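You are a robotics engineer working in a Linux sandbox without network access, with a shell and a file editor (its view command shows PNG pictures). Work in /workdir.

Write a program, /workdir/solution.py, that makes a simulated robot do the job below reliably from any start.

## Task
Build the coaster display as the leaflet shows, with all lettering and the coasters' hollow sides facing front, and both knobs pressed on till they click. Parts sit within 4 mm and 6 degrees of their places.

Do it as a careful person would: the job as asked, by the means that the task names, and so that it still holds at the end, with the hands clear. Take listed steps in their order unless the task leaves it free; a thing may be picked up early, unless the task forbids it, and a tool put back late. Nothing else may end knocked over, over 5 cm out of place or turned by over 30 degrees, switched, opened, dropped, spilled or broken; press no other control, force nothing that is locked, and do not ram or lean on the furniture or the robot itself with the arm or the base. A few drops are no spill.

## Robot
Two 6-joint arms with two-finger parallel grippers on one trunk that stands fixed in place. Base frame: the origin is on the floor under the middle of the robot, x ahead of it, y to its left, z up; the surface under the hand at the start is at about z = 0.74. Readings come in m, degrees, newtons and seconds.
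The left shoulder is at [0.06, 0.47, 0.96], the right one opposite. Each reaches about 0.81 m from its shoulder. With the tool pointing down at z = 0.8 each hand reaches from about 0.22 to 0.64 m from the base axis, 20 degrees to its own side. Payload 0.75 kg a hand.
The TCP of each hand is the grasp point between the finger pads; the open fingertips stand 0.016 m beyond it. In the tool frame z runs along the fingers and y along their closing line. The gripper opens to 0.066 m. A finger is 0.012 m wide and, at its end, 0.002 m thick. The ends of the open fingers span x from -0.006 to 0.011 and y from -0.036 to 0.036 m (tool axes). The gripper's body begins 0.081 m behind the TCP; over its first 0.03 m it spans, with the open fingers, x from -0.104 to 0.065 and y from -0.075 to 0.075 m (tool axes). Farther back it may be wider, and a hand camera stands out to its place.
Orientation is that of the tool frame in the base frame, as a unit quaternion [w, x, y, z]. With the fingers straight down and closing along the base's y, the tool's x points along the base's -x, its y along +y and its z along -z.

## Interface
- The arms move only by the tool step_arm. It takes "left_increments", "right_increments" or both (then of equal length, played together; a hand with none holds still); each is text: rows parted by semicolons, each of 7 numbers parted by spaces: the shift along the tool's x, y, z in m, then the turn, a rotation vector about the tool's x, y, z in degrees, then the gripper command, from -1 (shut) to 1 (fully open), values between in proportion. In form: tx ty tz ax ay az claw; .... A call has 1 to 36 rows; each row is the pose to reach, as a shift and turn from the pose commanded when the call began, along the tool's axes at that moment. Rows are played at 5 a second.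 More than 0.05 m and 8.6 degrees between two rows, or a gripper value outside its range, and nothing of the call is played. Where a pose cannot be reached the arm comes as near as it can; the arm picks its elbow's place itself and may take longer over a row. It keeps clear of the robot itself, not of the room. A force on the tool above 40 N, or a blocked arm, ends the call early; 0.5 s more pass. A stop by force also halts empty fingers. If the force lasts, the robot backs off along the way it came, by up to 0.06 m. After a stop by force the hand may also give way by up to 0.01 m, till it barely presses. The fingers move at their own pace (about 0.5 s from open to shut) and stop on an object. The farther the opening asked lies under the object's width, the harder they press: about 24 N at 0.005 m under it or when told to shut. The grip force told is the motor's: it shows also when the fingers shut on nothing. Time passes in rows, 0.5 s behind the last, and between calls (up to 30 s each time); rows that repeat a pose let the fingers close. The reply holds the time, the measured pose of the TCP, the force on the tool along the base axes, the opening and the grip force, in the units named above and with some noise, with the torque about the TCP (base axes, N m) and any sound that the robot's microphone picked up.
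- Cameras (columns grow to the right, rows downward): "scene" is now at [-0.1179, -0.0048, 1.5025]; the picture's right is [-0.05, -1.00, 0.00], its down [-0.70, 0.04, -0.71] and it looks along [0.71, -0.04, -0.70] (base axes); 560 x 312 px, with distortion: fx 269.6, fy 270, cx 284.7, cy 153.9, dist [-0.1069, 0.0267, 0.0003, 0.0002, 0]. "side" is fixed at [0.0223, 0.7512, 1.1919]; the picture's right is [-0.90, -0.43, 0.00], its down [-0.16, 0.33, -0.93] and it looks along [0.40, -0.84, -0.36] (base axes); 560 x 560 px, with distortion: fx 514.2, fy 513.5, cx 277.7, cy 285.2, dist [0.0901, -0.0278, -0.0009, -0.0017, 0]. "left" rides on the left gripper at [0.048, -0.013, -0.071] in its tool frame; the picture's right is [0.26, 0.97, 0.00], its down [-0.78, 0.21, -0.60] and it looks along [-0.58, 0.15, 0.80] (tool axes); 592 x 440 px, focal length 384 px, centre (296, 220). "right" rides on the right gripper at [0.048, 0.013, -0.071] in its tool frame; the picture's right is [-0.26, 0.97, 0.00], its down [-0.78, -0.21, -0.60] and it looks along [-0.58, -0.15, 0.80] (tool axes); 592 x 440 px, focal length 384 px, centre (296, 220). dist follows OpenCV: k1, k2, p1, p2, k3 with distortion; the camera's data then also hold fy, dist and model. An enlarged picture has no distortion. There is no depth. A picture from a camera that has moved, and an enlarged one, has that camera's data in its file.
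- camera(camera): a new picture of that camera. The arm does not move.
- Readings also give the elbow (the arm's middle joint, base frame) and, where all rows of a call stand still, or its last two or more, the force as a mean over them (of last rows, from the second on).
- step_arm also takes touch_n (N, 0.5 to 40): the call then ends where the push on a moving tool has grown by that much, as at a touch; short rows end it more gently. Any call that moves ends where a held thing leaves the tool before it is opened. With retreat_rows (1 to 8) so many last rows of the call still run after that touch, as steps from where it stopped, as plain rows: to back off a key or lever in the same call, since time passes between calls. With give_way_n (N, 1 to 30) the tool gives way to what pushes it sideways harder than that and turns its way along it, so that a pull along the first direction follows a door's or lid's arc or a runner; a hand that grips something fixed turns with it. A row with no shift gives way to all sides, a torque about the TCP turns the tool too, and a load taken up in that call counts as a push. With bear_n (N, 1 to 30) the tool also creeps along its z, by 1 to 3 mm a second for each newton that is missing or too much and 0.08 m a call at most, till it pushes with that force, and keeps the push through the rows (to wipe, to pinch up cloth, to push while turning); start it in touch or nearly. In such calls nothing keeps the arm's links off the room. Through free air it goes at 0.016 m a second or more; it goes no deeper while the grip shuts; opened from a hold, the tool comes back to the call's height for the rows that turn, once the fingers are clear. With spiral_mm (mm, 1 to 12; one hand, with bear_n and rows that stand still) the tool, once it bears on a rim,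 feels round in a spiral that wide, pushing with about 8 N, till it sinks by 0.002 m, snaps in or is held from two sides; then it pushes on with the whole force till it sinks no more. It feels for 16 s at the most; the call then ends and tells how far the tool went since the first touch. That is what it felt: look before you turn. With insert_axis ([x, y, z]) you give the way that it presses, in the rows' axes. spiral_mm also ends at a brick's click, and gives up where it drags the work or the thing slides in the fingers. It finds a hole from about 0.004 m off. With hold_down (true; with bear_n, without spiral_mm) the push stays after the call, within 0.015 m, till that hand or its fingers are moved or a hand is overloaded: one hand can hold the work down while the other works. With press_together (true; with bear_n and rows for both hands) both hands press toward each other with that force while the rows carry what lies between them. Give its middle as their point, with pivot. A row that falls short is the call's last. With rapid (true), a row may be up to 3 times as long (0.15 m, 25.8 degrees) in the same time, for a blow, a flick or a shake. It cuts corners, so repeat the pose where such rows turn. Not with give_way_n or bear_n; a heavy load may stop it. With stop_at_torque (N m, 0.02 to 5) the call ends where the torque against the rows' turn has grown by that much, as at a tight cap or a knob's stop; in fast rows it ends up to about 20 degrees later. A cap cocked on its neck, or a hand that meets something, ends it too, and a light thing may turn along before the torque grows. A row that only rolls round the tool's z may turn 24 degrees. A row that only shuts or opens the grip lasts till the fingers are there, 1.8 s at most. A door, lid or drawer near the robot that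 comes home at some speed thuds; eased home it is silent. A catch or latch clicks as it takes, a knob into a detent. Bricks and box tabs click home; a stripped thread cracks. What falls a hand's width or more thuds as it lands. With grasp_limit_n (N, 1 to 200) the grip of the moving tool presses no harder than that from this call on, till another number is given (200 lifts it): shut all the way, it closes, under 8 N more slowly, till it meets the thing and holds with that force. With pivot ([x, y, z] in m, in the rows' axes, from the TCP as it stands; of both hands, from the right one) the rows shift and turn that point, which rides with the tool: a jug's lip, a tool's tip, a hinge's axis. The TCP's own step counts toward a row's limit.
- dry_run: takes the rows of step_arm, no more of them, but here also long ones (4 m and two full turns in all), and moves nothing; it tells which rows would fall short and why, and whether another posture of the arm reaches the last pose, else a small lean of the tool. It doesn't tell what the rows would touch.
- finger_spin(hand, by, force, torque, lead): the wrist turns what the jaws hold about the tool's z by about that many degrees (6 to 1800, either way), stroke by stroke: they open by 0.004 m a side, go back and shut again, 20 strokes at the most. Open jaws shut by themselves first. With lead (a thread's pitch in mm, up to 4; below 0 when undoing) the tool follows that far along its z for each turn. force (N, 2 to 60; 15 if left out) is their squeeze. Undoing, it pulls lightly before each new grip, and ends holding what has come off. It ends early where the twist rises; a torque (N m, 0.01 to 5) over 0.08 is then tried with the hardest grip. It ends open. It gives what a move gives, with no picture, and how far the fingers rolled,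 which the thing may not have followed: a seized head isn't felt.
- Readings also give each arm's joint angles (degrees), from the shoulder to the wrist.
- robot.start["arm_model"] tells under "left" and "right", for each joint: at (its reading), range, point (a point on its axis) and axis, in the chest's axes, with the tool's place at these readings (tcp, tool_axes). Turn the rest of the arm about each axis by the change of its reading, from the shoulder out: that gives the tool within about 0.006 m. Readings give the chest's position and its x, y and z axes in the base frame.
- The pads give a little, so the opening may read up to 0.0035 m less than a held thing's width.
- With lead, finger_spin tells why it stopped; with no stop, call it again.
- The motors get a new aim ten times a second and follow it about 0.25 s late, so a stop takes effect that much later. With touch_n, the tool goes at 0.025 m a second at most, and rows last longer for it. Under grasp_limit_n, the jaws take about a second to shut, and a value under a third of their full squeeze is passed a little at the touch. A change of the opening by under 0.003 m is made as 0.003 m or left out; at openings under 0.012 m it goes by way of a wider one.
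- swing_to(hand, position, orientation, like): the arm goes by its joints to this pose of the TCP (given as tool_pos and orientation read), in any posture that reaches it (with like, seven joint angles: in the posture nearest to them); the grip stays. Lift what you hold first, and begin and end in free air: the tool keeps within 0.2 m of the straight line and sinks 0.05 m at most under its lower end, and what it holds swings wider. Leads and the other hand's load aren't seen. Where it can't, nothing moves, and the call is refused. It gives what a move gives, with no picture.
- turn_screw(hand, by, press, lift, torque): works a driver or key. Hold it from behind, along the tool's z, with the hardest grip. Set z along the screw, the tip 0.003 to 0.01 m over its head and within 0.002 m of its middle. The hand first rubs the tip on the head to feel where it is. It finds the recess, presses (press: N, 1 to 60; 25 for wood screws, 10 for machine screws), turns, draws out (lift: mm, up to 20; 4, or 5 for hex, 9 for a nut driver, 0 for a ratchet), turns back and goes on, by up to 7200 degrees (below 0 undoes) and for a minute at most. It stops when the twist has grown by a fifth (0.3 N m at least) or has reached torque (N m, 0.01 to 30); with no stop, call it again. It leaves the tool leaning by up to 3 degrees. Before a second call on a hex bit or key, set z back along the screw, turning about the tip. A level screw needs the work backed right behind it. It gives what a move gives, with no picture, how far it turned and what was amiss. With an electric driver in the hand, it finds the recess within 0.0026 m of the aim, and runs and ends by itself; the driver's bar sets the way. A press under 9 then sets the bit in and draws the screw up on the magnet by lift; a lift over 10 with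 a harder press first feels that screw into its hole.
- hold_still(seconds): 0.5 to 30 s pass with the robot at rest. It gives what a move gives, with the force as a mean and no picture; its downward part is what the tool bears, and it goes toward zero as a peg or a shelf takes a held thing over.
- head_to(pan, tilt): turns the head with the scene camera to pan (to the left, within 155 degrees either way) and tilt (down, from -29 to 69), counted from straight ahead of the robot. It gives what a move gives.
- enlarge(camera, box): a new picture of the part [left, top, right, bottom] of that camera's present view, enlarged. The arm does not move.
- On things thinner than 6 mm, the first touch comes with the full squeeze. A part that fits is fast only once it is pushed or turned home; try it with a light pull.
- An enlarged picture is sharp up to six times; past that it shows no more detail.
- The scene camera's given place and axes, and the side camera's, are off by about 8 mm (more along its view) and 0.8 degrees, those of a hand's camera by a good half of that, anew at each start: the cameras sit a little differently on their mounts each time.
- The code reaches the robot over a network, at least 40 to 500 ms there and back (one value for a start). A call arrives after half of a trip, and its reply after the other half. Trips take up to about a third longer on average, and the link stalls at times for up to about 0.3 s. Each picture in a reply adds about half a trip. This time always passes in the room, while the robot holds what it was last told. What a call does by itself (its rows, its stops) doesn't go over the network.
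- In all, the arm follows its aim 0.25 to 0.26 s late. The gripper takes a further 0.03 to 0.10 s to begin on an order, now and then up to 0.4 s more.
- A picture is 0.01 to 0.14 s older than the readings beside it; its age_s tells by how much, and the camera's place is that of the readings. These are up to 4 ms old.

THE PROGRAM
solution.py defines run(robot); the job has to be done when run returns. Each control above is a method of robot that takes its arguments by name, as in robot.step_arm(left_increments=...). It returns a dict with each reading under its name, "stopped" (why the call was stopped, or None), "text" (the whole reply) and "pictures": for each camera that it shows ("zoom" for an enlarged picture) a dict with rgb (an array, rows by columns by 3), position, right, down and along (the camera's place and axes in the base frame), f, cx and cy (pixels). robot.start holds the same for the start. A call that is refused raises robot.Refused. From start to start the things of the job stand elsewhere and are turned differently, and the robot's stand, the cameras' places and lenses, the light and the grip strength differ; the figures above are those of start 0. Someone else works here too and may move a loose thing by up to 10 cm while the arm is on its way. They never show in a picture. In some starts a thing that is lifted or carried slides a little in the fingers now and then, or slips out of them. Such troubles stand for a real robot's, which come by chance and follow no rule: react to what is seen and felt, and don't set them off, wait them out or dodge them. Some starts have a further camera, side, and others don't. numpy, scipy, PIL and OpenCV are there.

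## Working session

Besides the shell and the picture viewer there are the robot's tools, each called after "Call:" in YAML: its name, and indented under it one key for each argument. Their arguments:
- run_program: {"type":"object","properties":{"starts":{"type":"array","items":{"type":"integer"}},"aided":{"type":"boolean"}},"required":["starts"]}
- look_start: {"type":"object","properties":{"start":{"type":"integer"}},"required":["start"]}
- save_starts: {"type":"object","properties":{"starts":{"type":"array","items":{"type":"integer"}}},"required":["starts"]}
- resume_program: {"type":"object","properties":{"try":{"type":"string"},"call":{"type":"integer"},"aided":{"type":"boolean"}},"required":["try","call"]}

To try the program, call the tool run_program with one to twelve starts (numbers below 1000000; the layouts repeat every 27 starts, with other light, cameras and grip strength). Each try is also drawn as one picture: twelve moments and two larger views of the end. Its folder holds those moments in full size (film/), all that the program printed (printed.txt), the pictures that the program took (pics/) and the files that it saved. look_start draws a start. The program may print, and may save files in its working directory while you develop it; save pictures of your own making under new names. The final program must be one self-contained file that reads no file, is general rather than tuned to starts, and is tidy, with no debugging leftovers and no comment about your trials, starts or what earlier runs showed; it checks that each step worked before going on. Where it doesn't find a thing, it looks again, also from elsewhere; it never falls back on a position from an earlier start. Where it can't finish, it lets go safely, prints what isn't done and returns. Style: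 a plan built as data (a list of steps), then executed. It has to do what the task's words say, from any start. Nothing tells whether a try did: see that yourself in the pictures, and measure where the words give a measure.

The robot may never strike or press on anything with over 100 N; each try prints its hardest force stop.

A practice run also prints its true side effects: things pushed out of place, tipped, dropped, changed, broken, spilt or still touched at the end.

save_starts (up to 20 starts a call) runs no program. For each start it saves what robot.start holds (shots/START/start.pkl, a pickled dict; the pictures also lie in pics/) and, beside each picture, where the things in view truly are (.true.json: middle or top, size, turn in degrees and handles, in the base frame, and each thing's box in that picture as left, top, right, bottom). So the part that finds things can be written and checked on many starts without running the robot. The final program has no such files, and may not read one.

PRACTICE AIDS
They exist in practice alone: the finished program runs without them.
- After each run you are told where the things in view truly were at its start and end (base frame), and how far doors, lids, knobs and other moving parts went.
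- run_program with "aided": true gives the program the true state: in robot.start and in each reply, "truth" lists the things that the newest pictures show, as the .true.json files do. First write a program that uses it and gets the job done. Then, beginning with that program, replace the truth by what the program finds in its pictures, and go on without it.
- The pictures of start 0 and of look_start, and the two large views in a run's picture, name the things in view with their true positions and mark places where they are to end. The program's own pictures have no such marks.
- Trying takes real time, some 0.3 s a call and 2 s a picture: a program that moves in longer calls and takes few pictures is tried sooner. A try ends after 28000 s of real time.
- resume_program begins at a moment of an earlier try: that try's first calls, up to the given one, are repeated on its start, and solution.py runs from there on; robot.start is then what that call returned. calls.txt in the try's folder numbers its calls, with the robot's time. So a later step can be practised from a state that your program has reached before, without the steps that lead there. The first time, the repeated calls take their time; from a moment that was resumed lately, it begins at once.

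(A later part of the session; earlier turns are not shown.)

```bash
cd /workdir; wc -l src/*.py; cat dev/build.sh; cat src/10_geometry.py src/20_kit.py
```

```text
  217 src/10_geometry.py
  130 src/20_kit.py
  295 src/30_vision.py
  311 src/40_arm.py
  359 src/50_bench.py
  151 src/60_paths.py
  126 src/70_choice.py
  324 src/80_skills.py
  224 src/90_plan.py
 2137 total
#!/bin/bash
cd /workdir
cat src/*.py > solution.py
for f in "$@"; do cat dev/$f.py >> solution.py; done
python -m py_compile solution.py && wc -l solution.py; rm -rf __pycache__
"""Builds the coaster display with two soft arms, a head camera and two hand cameras.

The program keeps a model of the bench: each thing is a few convex solids with a
pose.  Poses are found, and kept up to date, by fitting the solids' outlines to
the pictures.  The same fit calibrates the head camera and the arms.  Grasps and
paths are chosen in the model.  PLAN, at the end of the file, lists the steps.
"""
import itertools
from contextlib import suppress
from dataclasses import dataclass

import cv2
import numpy as np
from scipy.ndimage import gaussian_filter1d, map_coordinates
from scipy.optimize import least_squares
from scipy.spatial import ConvexHull
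from scipy.spatial.transform import Rotation

MM = 0.001
DEG = np.pi / 180
X, Y, Z = np.eye(3)
inv = np.linalg.inv


class Failed(Exception):
    """A step, or one try at it, did not work."""


# ---------------------------------------------------------------------------
# Poses and solids
# ---------------------------------------------------------------------------

def norm(v, **options):
    return np.linalg.norm(v, axis=-1, **options)


def unit(v):
    return v / (norm(v, keepdims=True) + 1e-12)


def pose(shift=(0, 0, 0), turn=(0, 0, 0)):
    """4x4 poses from shifts and rotation vectors, which may be arrays of them."""
    shift, turn = np.broadcast_arrays(np.array(shift, float), np.array(turn, float))
    T = np.zeros(shift.shape[:-1] + (4, 4))
    matrices = Rotation.from_rotvec(turn.reshape(-1, 3).copy()).as_matrix()
    T[..., :3, :3] = matrices.reshape(shift.shape + (3,))
    T[..., :3, 3] = shift
    T[..., 3, 3] = 1
    return T


def at(x=0.0, y=0.0, z=0.0, yaw=0.0):
    """An upright pose, from millimetres and degrees."""
    return pose(np.array([x, y, z]) * MM, Z * yaw * DEG)


def twist(T):
    """The shift and the rotation vector of poses, as six numbers each."""
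    turn = Rotation.from_matrix(T[..., :3, :3].reshape(-1, 3, 3)).as_rotvec()
    return np.concatenate([T[..., :3, 3], turn.reshape(T.shape[:-2] + (3,))], -1)


def untwist(t):
    return pose(t[..., :3], t[..., 3:])


def carry(T, points):
    """Points moved by a pose, or by each of several poses."""
    return points @ np.swapaxes(T[..., :3, :3], -1, -2) + T[..., None, :3, 3]


def shifted(T, by):
    return pose(by) @ T


def between(A, B, shares):
    """Poses on the straight way from A to B."""
    return A @ untwist(np.multiply.outer(shares, twist(inv(A) @ B)))


def heading(T):
    return np.arctan2(T[1, 0] - T[0, 1], T[0, 0] + T[1, 1])


def grid(*axes):
    return np.array(list(itertools.product(*axes)), float)


def random_turns(random, count):
    return Rotation.from_quat(random.normal(size=(count, 4))).as_rotvec()


def span(limit, step):
    """Values from -limit to limit, zero among them."""
    count = int(limit / step + 1e-6)
    return np.arange(-count, count + 1) * step


def block(xs, ys, zs, bevel=0.0):
    """Corners of a box with bevelled edges; all solids are given in millimetres."""
    corners = grid(xs, ys, zs)
    inward = np.sign(corners.mean(0) - corners) * bevel
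    return np.unique(np.vstack([corners + inward * (1 - axis) for axis in (X, Y, Z)]), axis=0)


def ring(radius, z, x=0.0, y=0.0, sides=20):
    angle = np.arange(sides) * 2 * np.pi / sides
    radius = radius * 3 / (2 + np.cos(np.pi / sides))
    return np.column_stack([x + radius * np.cos(angle), y + radius * np.sin(angle), 0 * angle + z])


def lathe(profile, **options):
    return np.vstack([ring(radius, z, **options) for radius, z in profile])


def patch(x, y, depth, width, z):
    corners = np.array([[-1, -1, 0], [1, -1, 0], [1, 1, 0], [-1, 1, 0]])
    return corners * [depth / 2, width / 2, 0] + [x, y, z]


class Shape:
    """Convex solids and flat marks on them, each with the name of its paint."""

    def __init__(self, solids, marks=()):
        self.solids, self.marks = ([points * MM for _, points in some] for some in (solids, marks))
        self.paints = [paint for paint, _ in solids]
        self.points, self.hulls, edges = np.vstack(self.solids), [], []
        for paint, points in solids:
            points = points * MM
            hull = ConvexHull(points)
            middle = (points.min(0) + points.max(0)) / 2
            planes = np.unique(hull.equations.round(6), axis=0)
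            self.hulls.append((planes, middle, norm(points - middle).max()))
            normals = hull.equations[:, :3]
            for face, corners in enumerate(hull.simplices):
                for corner, other in enumerate(hull.neighbors[face]):
                    if paint and other > face and normals[face] @ normals[other] < 0.99999:
                        a, b = points[np.delete(corners, corner)]
                        edges.append((a, b, normals[face], normals[other],
                                      unit(normals[face] + normals[other]), paint, False))
        for paint, points in marks:
            normal = unit(np.cross(points[1] - points[0], points[2] - points[1]))
            for a, b in zip(points * MM, np.roll(points, -1, 0) * MM):
                edges.append((a, b, normal, normal, unit(np.cross(b - a, normal)), paint, True))
        if edges:
            self.a, self.b, self.face, self.other, self.out, self.paint, self.mark = map(
                np.array, zip(*edges))
        self.middle = (self.points.min(0) + self.points.max(0)) / 2
        self.radius = norm(self.points - self.middle).max()


@dataclass(eq=False)
class Body:
    """A thing in the model."""
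    shape: Shape
    T: np.ndarray
    name: str = ""
    kind: str = ""
    base: "Body" = None         # what it rests on; none while it is held or lost
    origin: "Place" = None      # where it was last taken from
    target: "Place" = None      # where it was last brought

    @property
    def upright(self):
        return self.T[2, 2] > 0.9

    @property
    def middle(self):
        return carry(self.T, self.shape.middle[None])[0]

    @property
    def points(self):
        return carry(self.T, self.shape.points)


@dataclass
class Place:
    """A pose on a base, and how deep (m) a part goes in to get there."""
    base: Body
    seat: np.ndarray
    sink: float = 0.0

    @property
    def T(self):
        return self.base.T @ self.seat


def hidden(eye, points, bodies):
    """Which of the points the bodies hide from the eye."""
    covered = np.zeros(len(points), bool)
    for body in bodies:
        back = inv(body.T)
        origin = carry(back, eye[None])[0]
        rays = carry(back, points) - origin
        lengths = (rays * rays).sum(1)
        for planes, middle, radius in body.shape.hulls:
            nearest = origin + np.clip(rays @ (middle - origin) / lengths, 0, 1)[:, None] * rays
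            near = np.flatnonzero((norm(nearest - middle) < radius) & ~covered)
            if len(near):
                slope = rays[near] @ planes[:, :3].T + 1e-15
                cut = -(planes[:, :3] @ origin + planes[:, 3] + 0.4 * MM) / slope
                enter = np.where(slope < 0, cut, 0).max(1, initial=0)
                covered[near] = enter < np.where(slope > 0, cut, 1).min(1, initial=1)
    return covered


def clearance(points, radii, bodies, enough=0.04):
    """Least gap between the bodies and each row of balls (points: rows x balls x 3)."""
    gap = np.full(points.shape[:2], enough)
    for body in bodies:
        rows, balls = np.nonzero(norm(points - body.middle) < body.shape.radius + radii + enough)
        if len(rows):
            local = carry(inv(body.T), points[rows, balls])
            for planes, _, _ in body.shape.hulls:
                distance = (local @ planes[:, :3].T + planes[:, 3]).max(1) - radii[balls]
                gap[rows, balls] = np.minimum(gap[rows, balls], distance)
    return gap.min(1)


# ---------------------------------------------------------------------------
# The kit.  Each part's x axis points away from its front, its z axis up.
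# ---------------------------------------------------------------------------

TABLE_TOP = 0.740
BOARD_THICKNESS, BOARD_REACH = 9, 170
COLOURS = ("purple", "blue", "green", "yellow", "orange", "red")
SIDES = {"left": 1, "right": -1}


def coaster_shape(colour):
    disc = lathe([(49, -5), (50, -3.8), (50, 3.8), (49, 5)], sides=40)
    return Shape([(colour, disc[:, [2, 0, 1]])])


def tile_shape(colour):
    return Shape([(colour, block((-3, 3), (-25, 25), (0, 42), 0.8))])


BOARD = Shape(
    [(None, block((-170, 170), (-400, 400), (-BOARD_THICKNESS, 0))),
     ("wood", block((-150, 150), (-375.5, -255), (0, 17), 0.8)),
     ("wood", block((95, 135), (245, 365), (0, 17), 0.8)),
     ("wood", block((-145, -45), (269.5, 340.5), (0, 17), 0.8))],
    [("grey", patch(0, 0, 339, 799, 0))])
PLINTH = Shape(
    [("stone", block((-65, 65), (-200, 200), (-32, 0), 0.8))]
    + [("brass", lathe([(4, 0), (4, 12), (2, 14)], x=38, y=y, sides=12)) for y in (53, -53)],
    [("hole", ring(10.8, 0, 38, y)) for y in (180, -180)]
    + [("hole", patch(-11, y, 15.7, 84, 0)) for y in (106, 0, -106)]
    + [("hole", patch(-47, y, 11.8, 56, 0)) for y in (53, -53)])
RISER = Shape([("wood", block((-20, 20), (-160, 160), (0, 45), 0.9))])
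SIGN = Shape([("teal", block((-10, 10), (-194, 194), (0, 40), 0.8))])
POST = Shape([("wood", lathe([(7.9, 0), (7.9, 154)])),
              ("brass", lathe([(3.9, 154), (3.9, 202), (2, 204)], sides=12))])
KNOB = Shape([("pink", lathe([(7.6, 0), (12.2, 5.3), (12.5, 16.2), (11, 21.1), (8.2, 24.6), (3.6, 27)]))])

PLINTH_HEIGHT, FOOT_HEIGHT = 42, 10
FEET = 42           # the plinth's feet bear that far before and behind its middle
COASTER_RACK = [at(-135 + 54 * n, -304.5 if n % 2 else -320.3, 50.6) for n in range(6)]
TILE_RACK = [at(x, 305, 4) for x in (-65, -125)]
POST_STAND = [at(115, y, 0.5) for y in (270, 340)]

# Where the leaflet puts each part, seen from the middle of the plinth's top.
SEATS = {
    "riser": at(38, 0, 0),
    "post 1": at(38, -180, -22),
    "post 2": at(38, 180, -22),
    "black tile": at(-47, 53, -12),
    "white tile": at(-47, -53, -12),
    "purple coaster": at(38, 106, 77),
    "blue coaster": at(38, 0, 77),
    "green coaster": at(38, -106, 77),
    "yellow coaster": at(-11, 106, 32),
    "orange coaster": at(-11, 0, 32),
    "red coaster": at(-11, -106, 32),
    "sign": at(38, 0, 132),
    "knob 1": at(38, -180, 172),
    "knob 2": at(38, 180, 172),
}

FINGERS_DOWN = pose(turn=np.pi * unit(X + Y))


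def grasps(points, tilts):
    """Tool poses on a part that close along its x, tilted about it, either way round."""
    return np.array([at(*point) @ pose(turn=X * tilt * DEG) @ FINGERS_DOWN @ at(yaw=roll)
                     for point in points for tilt in tilts for roll in (0, 180)])


def spins(axis, step):
    return pose(turn=np.outer(np.arange(0, 360, step) * DEG, axis))


@dataclass
class Kind:
    """How parts of one kind are handled; lengths in millimetres."""
    width: float            # between the fingers
    grasps: np.ndarray
    turns: np.ndarray       # the turns that leave the part looking the same
    sink: float             # how far it goes down from first touch to its seat
    slack: float = 9        # between each open finger and the part
    axis: np.ndarray = 0.0  # about which it is round
    ahead: float = 0.0      # how far in front of its place it goes in best
    lying: float = 0.0      # by how much less deep it is gripped when it lies
    shallow: float = 0.0    # the cost of each millimetre by which a grasp is higher than the first

    @property
    def holds(self):
        return self.turns[None] @ self.grasps[:, None]

    @property
    def gap(self):
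        return (self.width + 2 * self.slack) * MM


# A coaster is held by its rim on one side and by its back on the other, so it leans in the pads.
COASTER_GRASPS = at(z=41) @ pose(turn=-Y * 4 * DEG) @ grasps([(0, 0, 0)], [0])
POST_GRASPS = np.vstack([grasps([(0, 0, 140)], range(30, 101, 10)),
                         grasps([(0, 0, 100), (0, 0, 120)], range(60, 101, 10))])
KINDS = {
    "riser": Kind(40, grasps([(0, 0, 38), (0, 0, 49)], span(35, 5)), spins(Z, 180), 14, 5, shallow=0.1),
    "sign": Kind(20, grasps([(0, 0, 34), (0, 0, 44)], span(35, 5)), spins(Z, 360), 50, 5, shallow=0.1),
    "post": Kind(16, POST_GRASPS, spins(Z, 10), 22, axis=Z, lying=11),
    "tile": Kind(6, grasps([(0, 0, 42)], span(45, 5)), spins(Z, 360), 12),
    "coaster": Kind(10, COASTER_GRASPS, spins(X, 5), 18, 7, axis=X, ahead=1.3),
    "knob": Kind(25, grasps([(0, 0, 14)], range(0, 51, 10)) @ at(z=-8), spins(Z, 15), 10, axis=Z),
}
# The face of each bar that tells it from the others: points that its lettering or its slots
# make lighter and darker (mm), and the least ratio of their brightness.
SLOT_SPAN = np.add.outer([-106, 0, 106], span(34, 1)).ravel()
MARKED_FACES = {
    "sign": (grid([-10], span(100, 1), range(14, 27, 2)), grid([-10], span(100, 1), (4, 5, 35, 36)), 1.45),
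    "riser": (grid((-15, -13, 13, 15), SLOT_SPAN, [45]), grid(span(4, 2), SLOT_SPAN, [45]), 1.25),
}
# The plinth is held by a pin, or by the wall between a coaster slot and its front.
HANDLES = [
    Kind(8, at(z=9) @ grasps([(0, 0, 0)], range(0, 61, 10)) @ at(z=-12),
         np.vstack([at(38, y) @ spins(Z, 10) for y in (53, -53)]), 0),
    Kind(48, grasps([(-41, y, 8) for y in (120, -120)], span(45, 5)), spins(Z, 360), 0, 3),
]


def shared_grasp(bar, roll):
    """How a bar is held beside its middle, with room for a second hand; roll picks the face."""
    frame = pose(bar.shape.middle, Y * roll)
    holds = np.vstack([grasps([(0, 24 * side, 13)], np.array([-15, -25, -35]) * side) for side in (1, -1)])
    return Kind(np.ptp(carry(inv(frame), bar.shape.points)[:, 0]) / MM, frame @ holds, spins(Z, 360), 0, 7)
```

```bash
cd /workdir; cat src/30_vision.py
```

```text
# ---------------------------------------------------------------------------
# Vision: outlines of the solids, fitted to pictures
# ---------------------------------------------------------------------------

# Paint: its hue and how far that strays (degrees), then the ranges of its saturation,
# of its brightness, and of its brightness against that of its surroundings.
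ANY = (0.0, 9.0)
PAINTS = {
    "purple": (275, 22, (0.22, 1.0), (0.15, 9), ANY),
    "blue": (220, 18, (0.30, 1.0), (0.15, 9), ANY),
    "green": (132, 20, (0.22, 1.0), (0.25, 9), ANY),
    "yellow": (53, 10, (0.22, 1.0), (0.30, 9), ANY),
    "orange": (24, 7, (0.42, 1.0), (0.30, 9), ANY),
    "red": (358, 9, (0.28, 1.0), (0.20, 9), ANY),
    "pink": (342, 16, (0.15, 0.55), (0.35, 9), ANY),
    "teal": (170, 18, (0.30, 1.0), (0.08, 0.7), ANY),
    "wood": (33, 9, (0.25, 0.80), (0.20, 9), ANY),
    "brass": (43, 10, (0.45, 1.0), (0.15, 9), ANY),
    "grey": (0, 180, (0.0, 0.22), (0.28, 0.8), (0, 1.05)),
    "stone": (0, 180, (0.0, 0.55), (0.55, 9), (0.98, 9)),
    "white": (0, 180, (0.0, 0.16), (0.60, 9), (1.0, 9)),
    "black": (0, 180, (0.0, 0.40), (0.0, 0.45), (0, 0.88)),
    "hole": (0, 180, (0.0, 1.0), (0.0, 0.55), (0, 0.75)),
}


def within(value, low, high, soft):
    return np.clip(1 + np.minimum(value - low, high - value) / soft, 0, 1)


def white_of(rgb):
    """The colour of white in a picture that shows mostly table, board and walls."""
    pixels = cv2.blur(rgb.astype("f4"), (5, 5))[::3, ::3].reshape(-1, 3) + 1
    level = pixels.mean(1)
    bright = pixels[level > np.percentile(level, 55)]
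    return np.median(bright / bright.mean(1, keepdims=True), 0) * np.percentile(level, 80)


def paint_maps(image):
    """For each paint, how much each pixel looks like it, from 0 to 255."""
    hue, saturation, value = cv2.split(cv2.cvtColor(cv2.GaussianBlur(image, (0, 0), 0.8), cv2.COLOR_RGB2HSV))
    tones = saturation, value, value / (cv2.blur(value, (31, 31)) + 0.01)
    maps = {}
    for paint, (middle, stray, *ranges) in PAINTS.items():
        like = 255 * within(180 - abs(abs(hue - middle) - 180), -stray, stray, stray * 0.7)
        for tone, limits in zip(tones, ranges):
            like *= within(tone, *limits, 0.1)
        maps[paint] = like.astype(np.uint8)
    return maps


def stated_pose(picture):
    u, _, v = np.linalg.svd(np.column_stack([picture[k] for k in ("right", "down", "along")]))
    T = pose(picture["position"])
    T[:3, :3] = u @ v
    return T


class View:
    """An undistorted picture and the pose T of its camera."""

    def __init__(self, picture, T, white):
        self.T, self.rgb, self.white = T, picture["rgb"], white
        self.focal = picture["f"]
        self.centre = np.array([picture["cx"], picture["cy"]]) - 0.5
        self.size = np.array(self.rgb.shape[1::-1])
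        self.maps, self.blind = paint_maps((self.rgb / white).astype("f4")), {}
        self.q = self.covariance = None

    def colours(self, pixels):
        return read_at(self.rgb, pixels) / self.white

    def likeness(self, paint, pixels):
        """How much a table of places looks like the paint, from 0 to 1."""
        return read_at(self.maps[paint], pixels) / np.float32(255)

    def project(self, points):
        local = (points - self.T[:3, 3]) @ self.T[:3, :3]
        depth = np.maximum(local[..., 2], 1e-3)
        return self.focal * local[..., :2] / depth[..., None] + self.centre, depth

    def shows(self, points):
        pixels, depth = self.project(points)
        return (depth > 0.02) & (pixels > 3).all(-1) & (pixels < self.size - 4).all(-1)

    def sees(self, points, paint, scene):
        """Which points are in the picture, neither hidden nor where it is blind to the paint."""
        seen = self.shows(points)
        seen[seen] = ~hidden(self.T[:3, 3], points[seen], scene)
        if paint in self.blind:
            columns, rows = self.project(points[seen])[0].round().astype(int).T
            seen[seen] = self.blind[paint][rows, columns] == 0
        return seen

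    def blot(self, paint, points):
        """Makes the view blind to a paint within the outline of some points, where it would mislead."""
        outline = cv2.convexHull(self.project(points)[0].round().astype(np.int32))
        blind = self.blind.setdefault(paint, np.zeros_like(self.maps[paint]))
        cv2.fillConvexPoly(blind, outline, 1)
        cv2.polylines(blind, [outline], True, 1, 5)
        self.maps[paint][blind > 0] = 0


def read_at(image, pixels):
    """Values at a table of pixel places; zero outside the picture."""
    return cv2.remap(image, pixels.astype("f4"), None, cv2.INTER_LINEAR)


class Outline:
    """Points along those edges of a body that a view should show."""

    def __init__(self, view, body, scene=(), gap=5):
        self.view, self.body = view, body
        shape, eye = body.shape, view.T[:3, 3]
        sight = carry(inv(body.T), eye[None]) - (shape.a + shape.b) / 2
        facing, other = ((unit(sight) * face).sum(1) for face in (shape.face, shape.other))
        edges = np.flatnonzero(((facing > 0) != (other > 0)) | (shape.mark & (facing > 0.2)))
        along = (shape.b - shape.a)[edges]
        length = norm(np.cross(along, unit(sight[edges]))) / np.maximum(norm(sight[edges]), 0.1)
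        ends = np.cumsum(np.minimum(length * view.focal / gap, 200))
        marks = np.arange(0.5, ends[-1])
        index = np.searchsorted(ends, marks)
        starts = np.r_[0, ends[:-1]][index]
        share = (marks - starts) / (ends[index] - starts)
        points = shape.a[edges[index]] + share[:, None] * along[index]
        seen = view.sees(carry(body.T, points), shape.paints[0], {body, *scene})
        self.points, index = points[seen], index[seen]
        self.paint = shape.paint[edges[index]]
        pixels = self.pixels(body.T)
        tangent = self.pixels(body.T, unit(along[index]) * 1e-4) - pixels
        outward = self.pixels(body.T, shape.out[edges[index]] * 1e-4) - pixels
        normal = unit(tangent[:, ::-1] * [1, -1])
        self.normals = normal * np.sign((normal * outward).sum(1, keepdims=True))

    def __len__(self):
        return len(self.points)

    def pixels(self, T, offset=0.0):
        return self.view.project(carry(T, self.points + offset))[0]

    def likeness(self, pixels):
        """How like its own paint each point is, at a table of places (rows x points)."""
        values = np.zeros(pixels.shape[:2], "f4")
        for paint in set(self.paint):
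            mine = self.paint == paint
            values[:, mine] = self.view.likeness(paint, pixels[:, mine])
        return values

    def contrast(self, poses, width):
        """For each pose of the body, the sum of paint inside less paint outside the outline."""
        sums = []
        for first in range(0, len(poses), 2000):
            pixels = self.pixels(poses[first:first + 2000])
            inside = self.likeness(pixels - width * self.normals)
            sums.append((inside * (1 - 0.8 * self.likeness(pixels + width * self.normals))).sum(1))
        return np.concatenate(sums)

    def edges(self, reach):
        """Offset (px) of the likeliest edge along each normal, and a weight for it."""
        view, normals = self.view, self.normals
        steps = span(reach + 5, 0.5)
        pixels = self.pixels(self.body.T) + steps[:, None, None] * normals
        colours = sum(view.colours(pixels + side * normals[:, ::-1] * [1, -1])
                      for side in (-1.2, 0, 1.2)) / 3
        slope = norm(gaussian_filter1d(colours, 1.6, axis=0, order=1))
        paint = self.likeness(pixels)
        inside = np.maximum(np.roll(paint, 4, 0), np.roll(paint, 7, 0))
        outside = np.minimum(np.roll(paint, -4, 0), np.roll(paint, -7, 0))
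        before, after = np.roll(slope, 1, 0), np.roll(slope, -1, 0)
        weight = ((slope > before) & (slope >= after)) * np.clip(slope / 0.03 - 0.2, 0, 1)
        weight *= inside * (1 - 0.8 * outside) * (abs(steps) <= reach)[:, None]
        nearness = np.exp(-(steps / reach) ** 2)[:, None]
        best = (weight * nearness * slope ** 0.3).argmax(0), np.arange(len(self))
        curve = np.minimum(before[best] - 2 * slope[best] + after[best], -1e-9)
        fine = np.clip(0.25 * (before[best] - after[best]) / curve, -0.5, 0.5)
        return steps[best[0]] + fine, weight[best]

    def gradient(self):
        """The points in the world, and how a shift of each moves it along its normal (px/m)."""
        world = carry(self.body.T, self.points)
        local = carry(inv(self.view.T), world)
        sideways = (self.normals * local[:, :2]).sum(1) / local[:, 2]
        gradient = np.column_stack([self.normals, -sideways]) * self.view.focal / local[:, 2:]
        return world, gradient @ self.view.T[:3, :3].T


def outlines(views, bodies, scene, gap=5):
    found = (Outline(view, body, scene, gap) for view in views for body in bodies)
    return [outline for outline in found if len(outline) >= 4]


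class Free:
    """An unknown motion that some views and bodies share, with its spread (mm, degrees)."""

    def __init__(self, members, frame, shift, turn):
        self.members, self.frame = list(members), frame.copy()
        self.spread = np.r_[np.ones(3) * shift * MM, np.ones(3) * turn * DEG] + 1e-7
        self.moved = np.zeros(6)

    def move(self, step):
        motion = self.frame @ untwist(step) @ inv(self.frame)
        for member in self.members:
            member.T = motion @ member.T
        self.moved += step

    def columns(self, world, gradient):
        axes = self.frame[:3, :3]
        return np.hstack([gradient @ axes, np.cross(world - self.frame[:3, 3], gradient) @ axes])


def fit(views, bodies, scene, frees, reach=8):
    """Moves the frees till the bodies' outlines lie on the edges in the views.

    Returns the covariance of the frees' motions.
    """
    prior = np.concatenate([free.spread for free in frees]) ** -2.0
    for turn, reach in enumerate(np.geomspace(reach, 2.5, 6)):
        if turn % 3 == 0:
            lines = outlines(views, bodies, scene)
        rows, offsets, weights = [np.zeros((0, len(prior)))], [[]], [[]]
        for line in lines:
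            world, gradient = line.gradient()
            offset, weight = line.edges(reach * max(1, np.median(norm(gradient)) * MM / 3))
            rows.append(np.hstack([
                free.columns(world, gradient)
                * ((line.body in free.members) - (line.view in free.members)) for free in frees]))
            noise = 0.5 ** 2 + (0.3 * MM * norm(gradient)) ** 2
            offsets.append(offset)
            weights.append(weight / noise * min(1, 30 / len(line)))
        J, offset, weight = np.vstack(rows), np.concatenate(offsets), np.concatenate(weights)
        pull = prior * np.concatenate([free.moved for free in frees])
        step = np.zeros(len(prior))
        for softness in (1.0, 0.5, 0.3, 0.3):
            trust = weight / (1 + ((offset - J @ step) / (softness * reach)) ** 2) ** 2
            information = J.T @ (J * trust[:, None]) + np.diag(prior)
            step = np.linalg.solve(information, J.T @ (trust * offset) - pull)
        for free, part in zip(frees, step.reshape(-1, 6)):
            free.move(part)
    return inv(information)


def matches(views, body, scene):
    """How many points of a body's visible outline lie on edges of its paint, and how many there are."""
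    good = count = 0
    for line in outlines(views, [body], scene, 3):
        slack = 1.0 + 0.7 * MM * norm(line.gradient()[1])
        offset, weight = line.edges(slack.max() + 1)
        good += (np.minimum(2 * weight, 1) * (abs(offset) < slack)).sum()
        count += len(line)
    return good, max(count, 8)


def agreement(views, body, scene):
    good, count = matches(views, body, scene)
    return good / count


def sweep(views, bodies, scene, motions, width=2.0):
    """The best of some motions (in the world) for bodies that move together, and its score."""
    lines = outlines(views, bodies, scene, 6)
    score = sum(line.contrast(motions @ line.body.T, width) for line in lines) + np.zeros(len(motions))
    return motions[score.argmax()], score.max() / max(8, sum(map(len, lines)))


def flat_motions(centre, reach, step, turn=0.0, turn_step=1.0):
    """Level shifts (mm) and turns (degrees) about a point."""
    table = grid(span(reach[0], step), span(reach[1], step), span(turn, turn_step))
    return pose(centre + table * [MM, MM, 0], table * Z * DEG) @ pose(-centre)


def likely_poses(views, body, scene, point, count=12):
    """Poses near a point in which a body fills space that looks like its paint from all sides."""
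    step, shape, random = 4 * MM, body.shape, np.random.default_rng(3)
    axes = point[0] + span(0.22, step), point[1] + span(0.22, step), TABLE_TOP + np.arange(0, 0.2, step)
    cells, votes = grid(*axes), 0
    for view in views:
        like = view.likeness(shape.paints[0], view.project(cells)[0].reshape(len(axes[0]), -1, 2))
        votes += (1.6 * like.ravel() - 1) * view.sees(cells, shape.paints[0], set(scene) - {body})
    volume = np.maximum(votes, -0.5).reshape([len(axis) for axis in axes])
    inner = random.uniform(shape.points.min(0), shape.points.max(0), (400, 3))
    inner = inner[clearance(inner[:, None], np.zeros(1), [Body(shape, np.eye(4))]) < 0][:60] - shape.middle

    def filling(poses):
        places = np.moveaxis(carry(poses, inner) - cells[0], -1, 0) / step
        return map_coordinates(volume, places, order=1, cval=-0.5).mean(-1)

    poses = pose(random.choice(cells[votes.argsort()[-2000:]], 60000), random_turns(random, 60000))
    poses = poses[filling(poses).argsort()[-count:]]
    for size in np.geomspace(1, 0.1, 8):
        spread = np.outer(np.linspace(0, 2 * size, 300), np.repeat([0.1 * shape.radius, 5 * DEG], 3))
        trials = poses[:, None] @ untwist(random.normal(size=(count, 300, 6)) * spread)
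        poses = trials[range(count), filling(trials).argmax(1)]
    return poses @ pose(-shape.middle)
```

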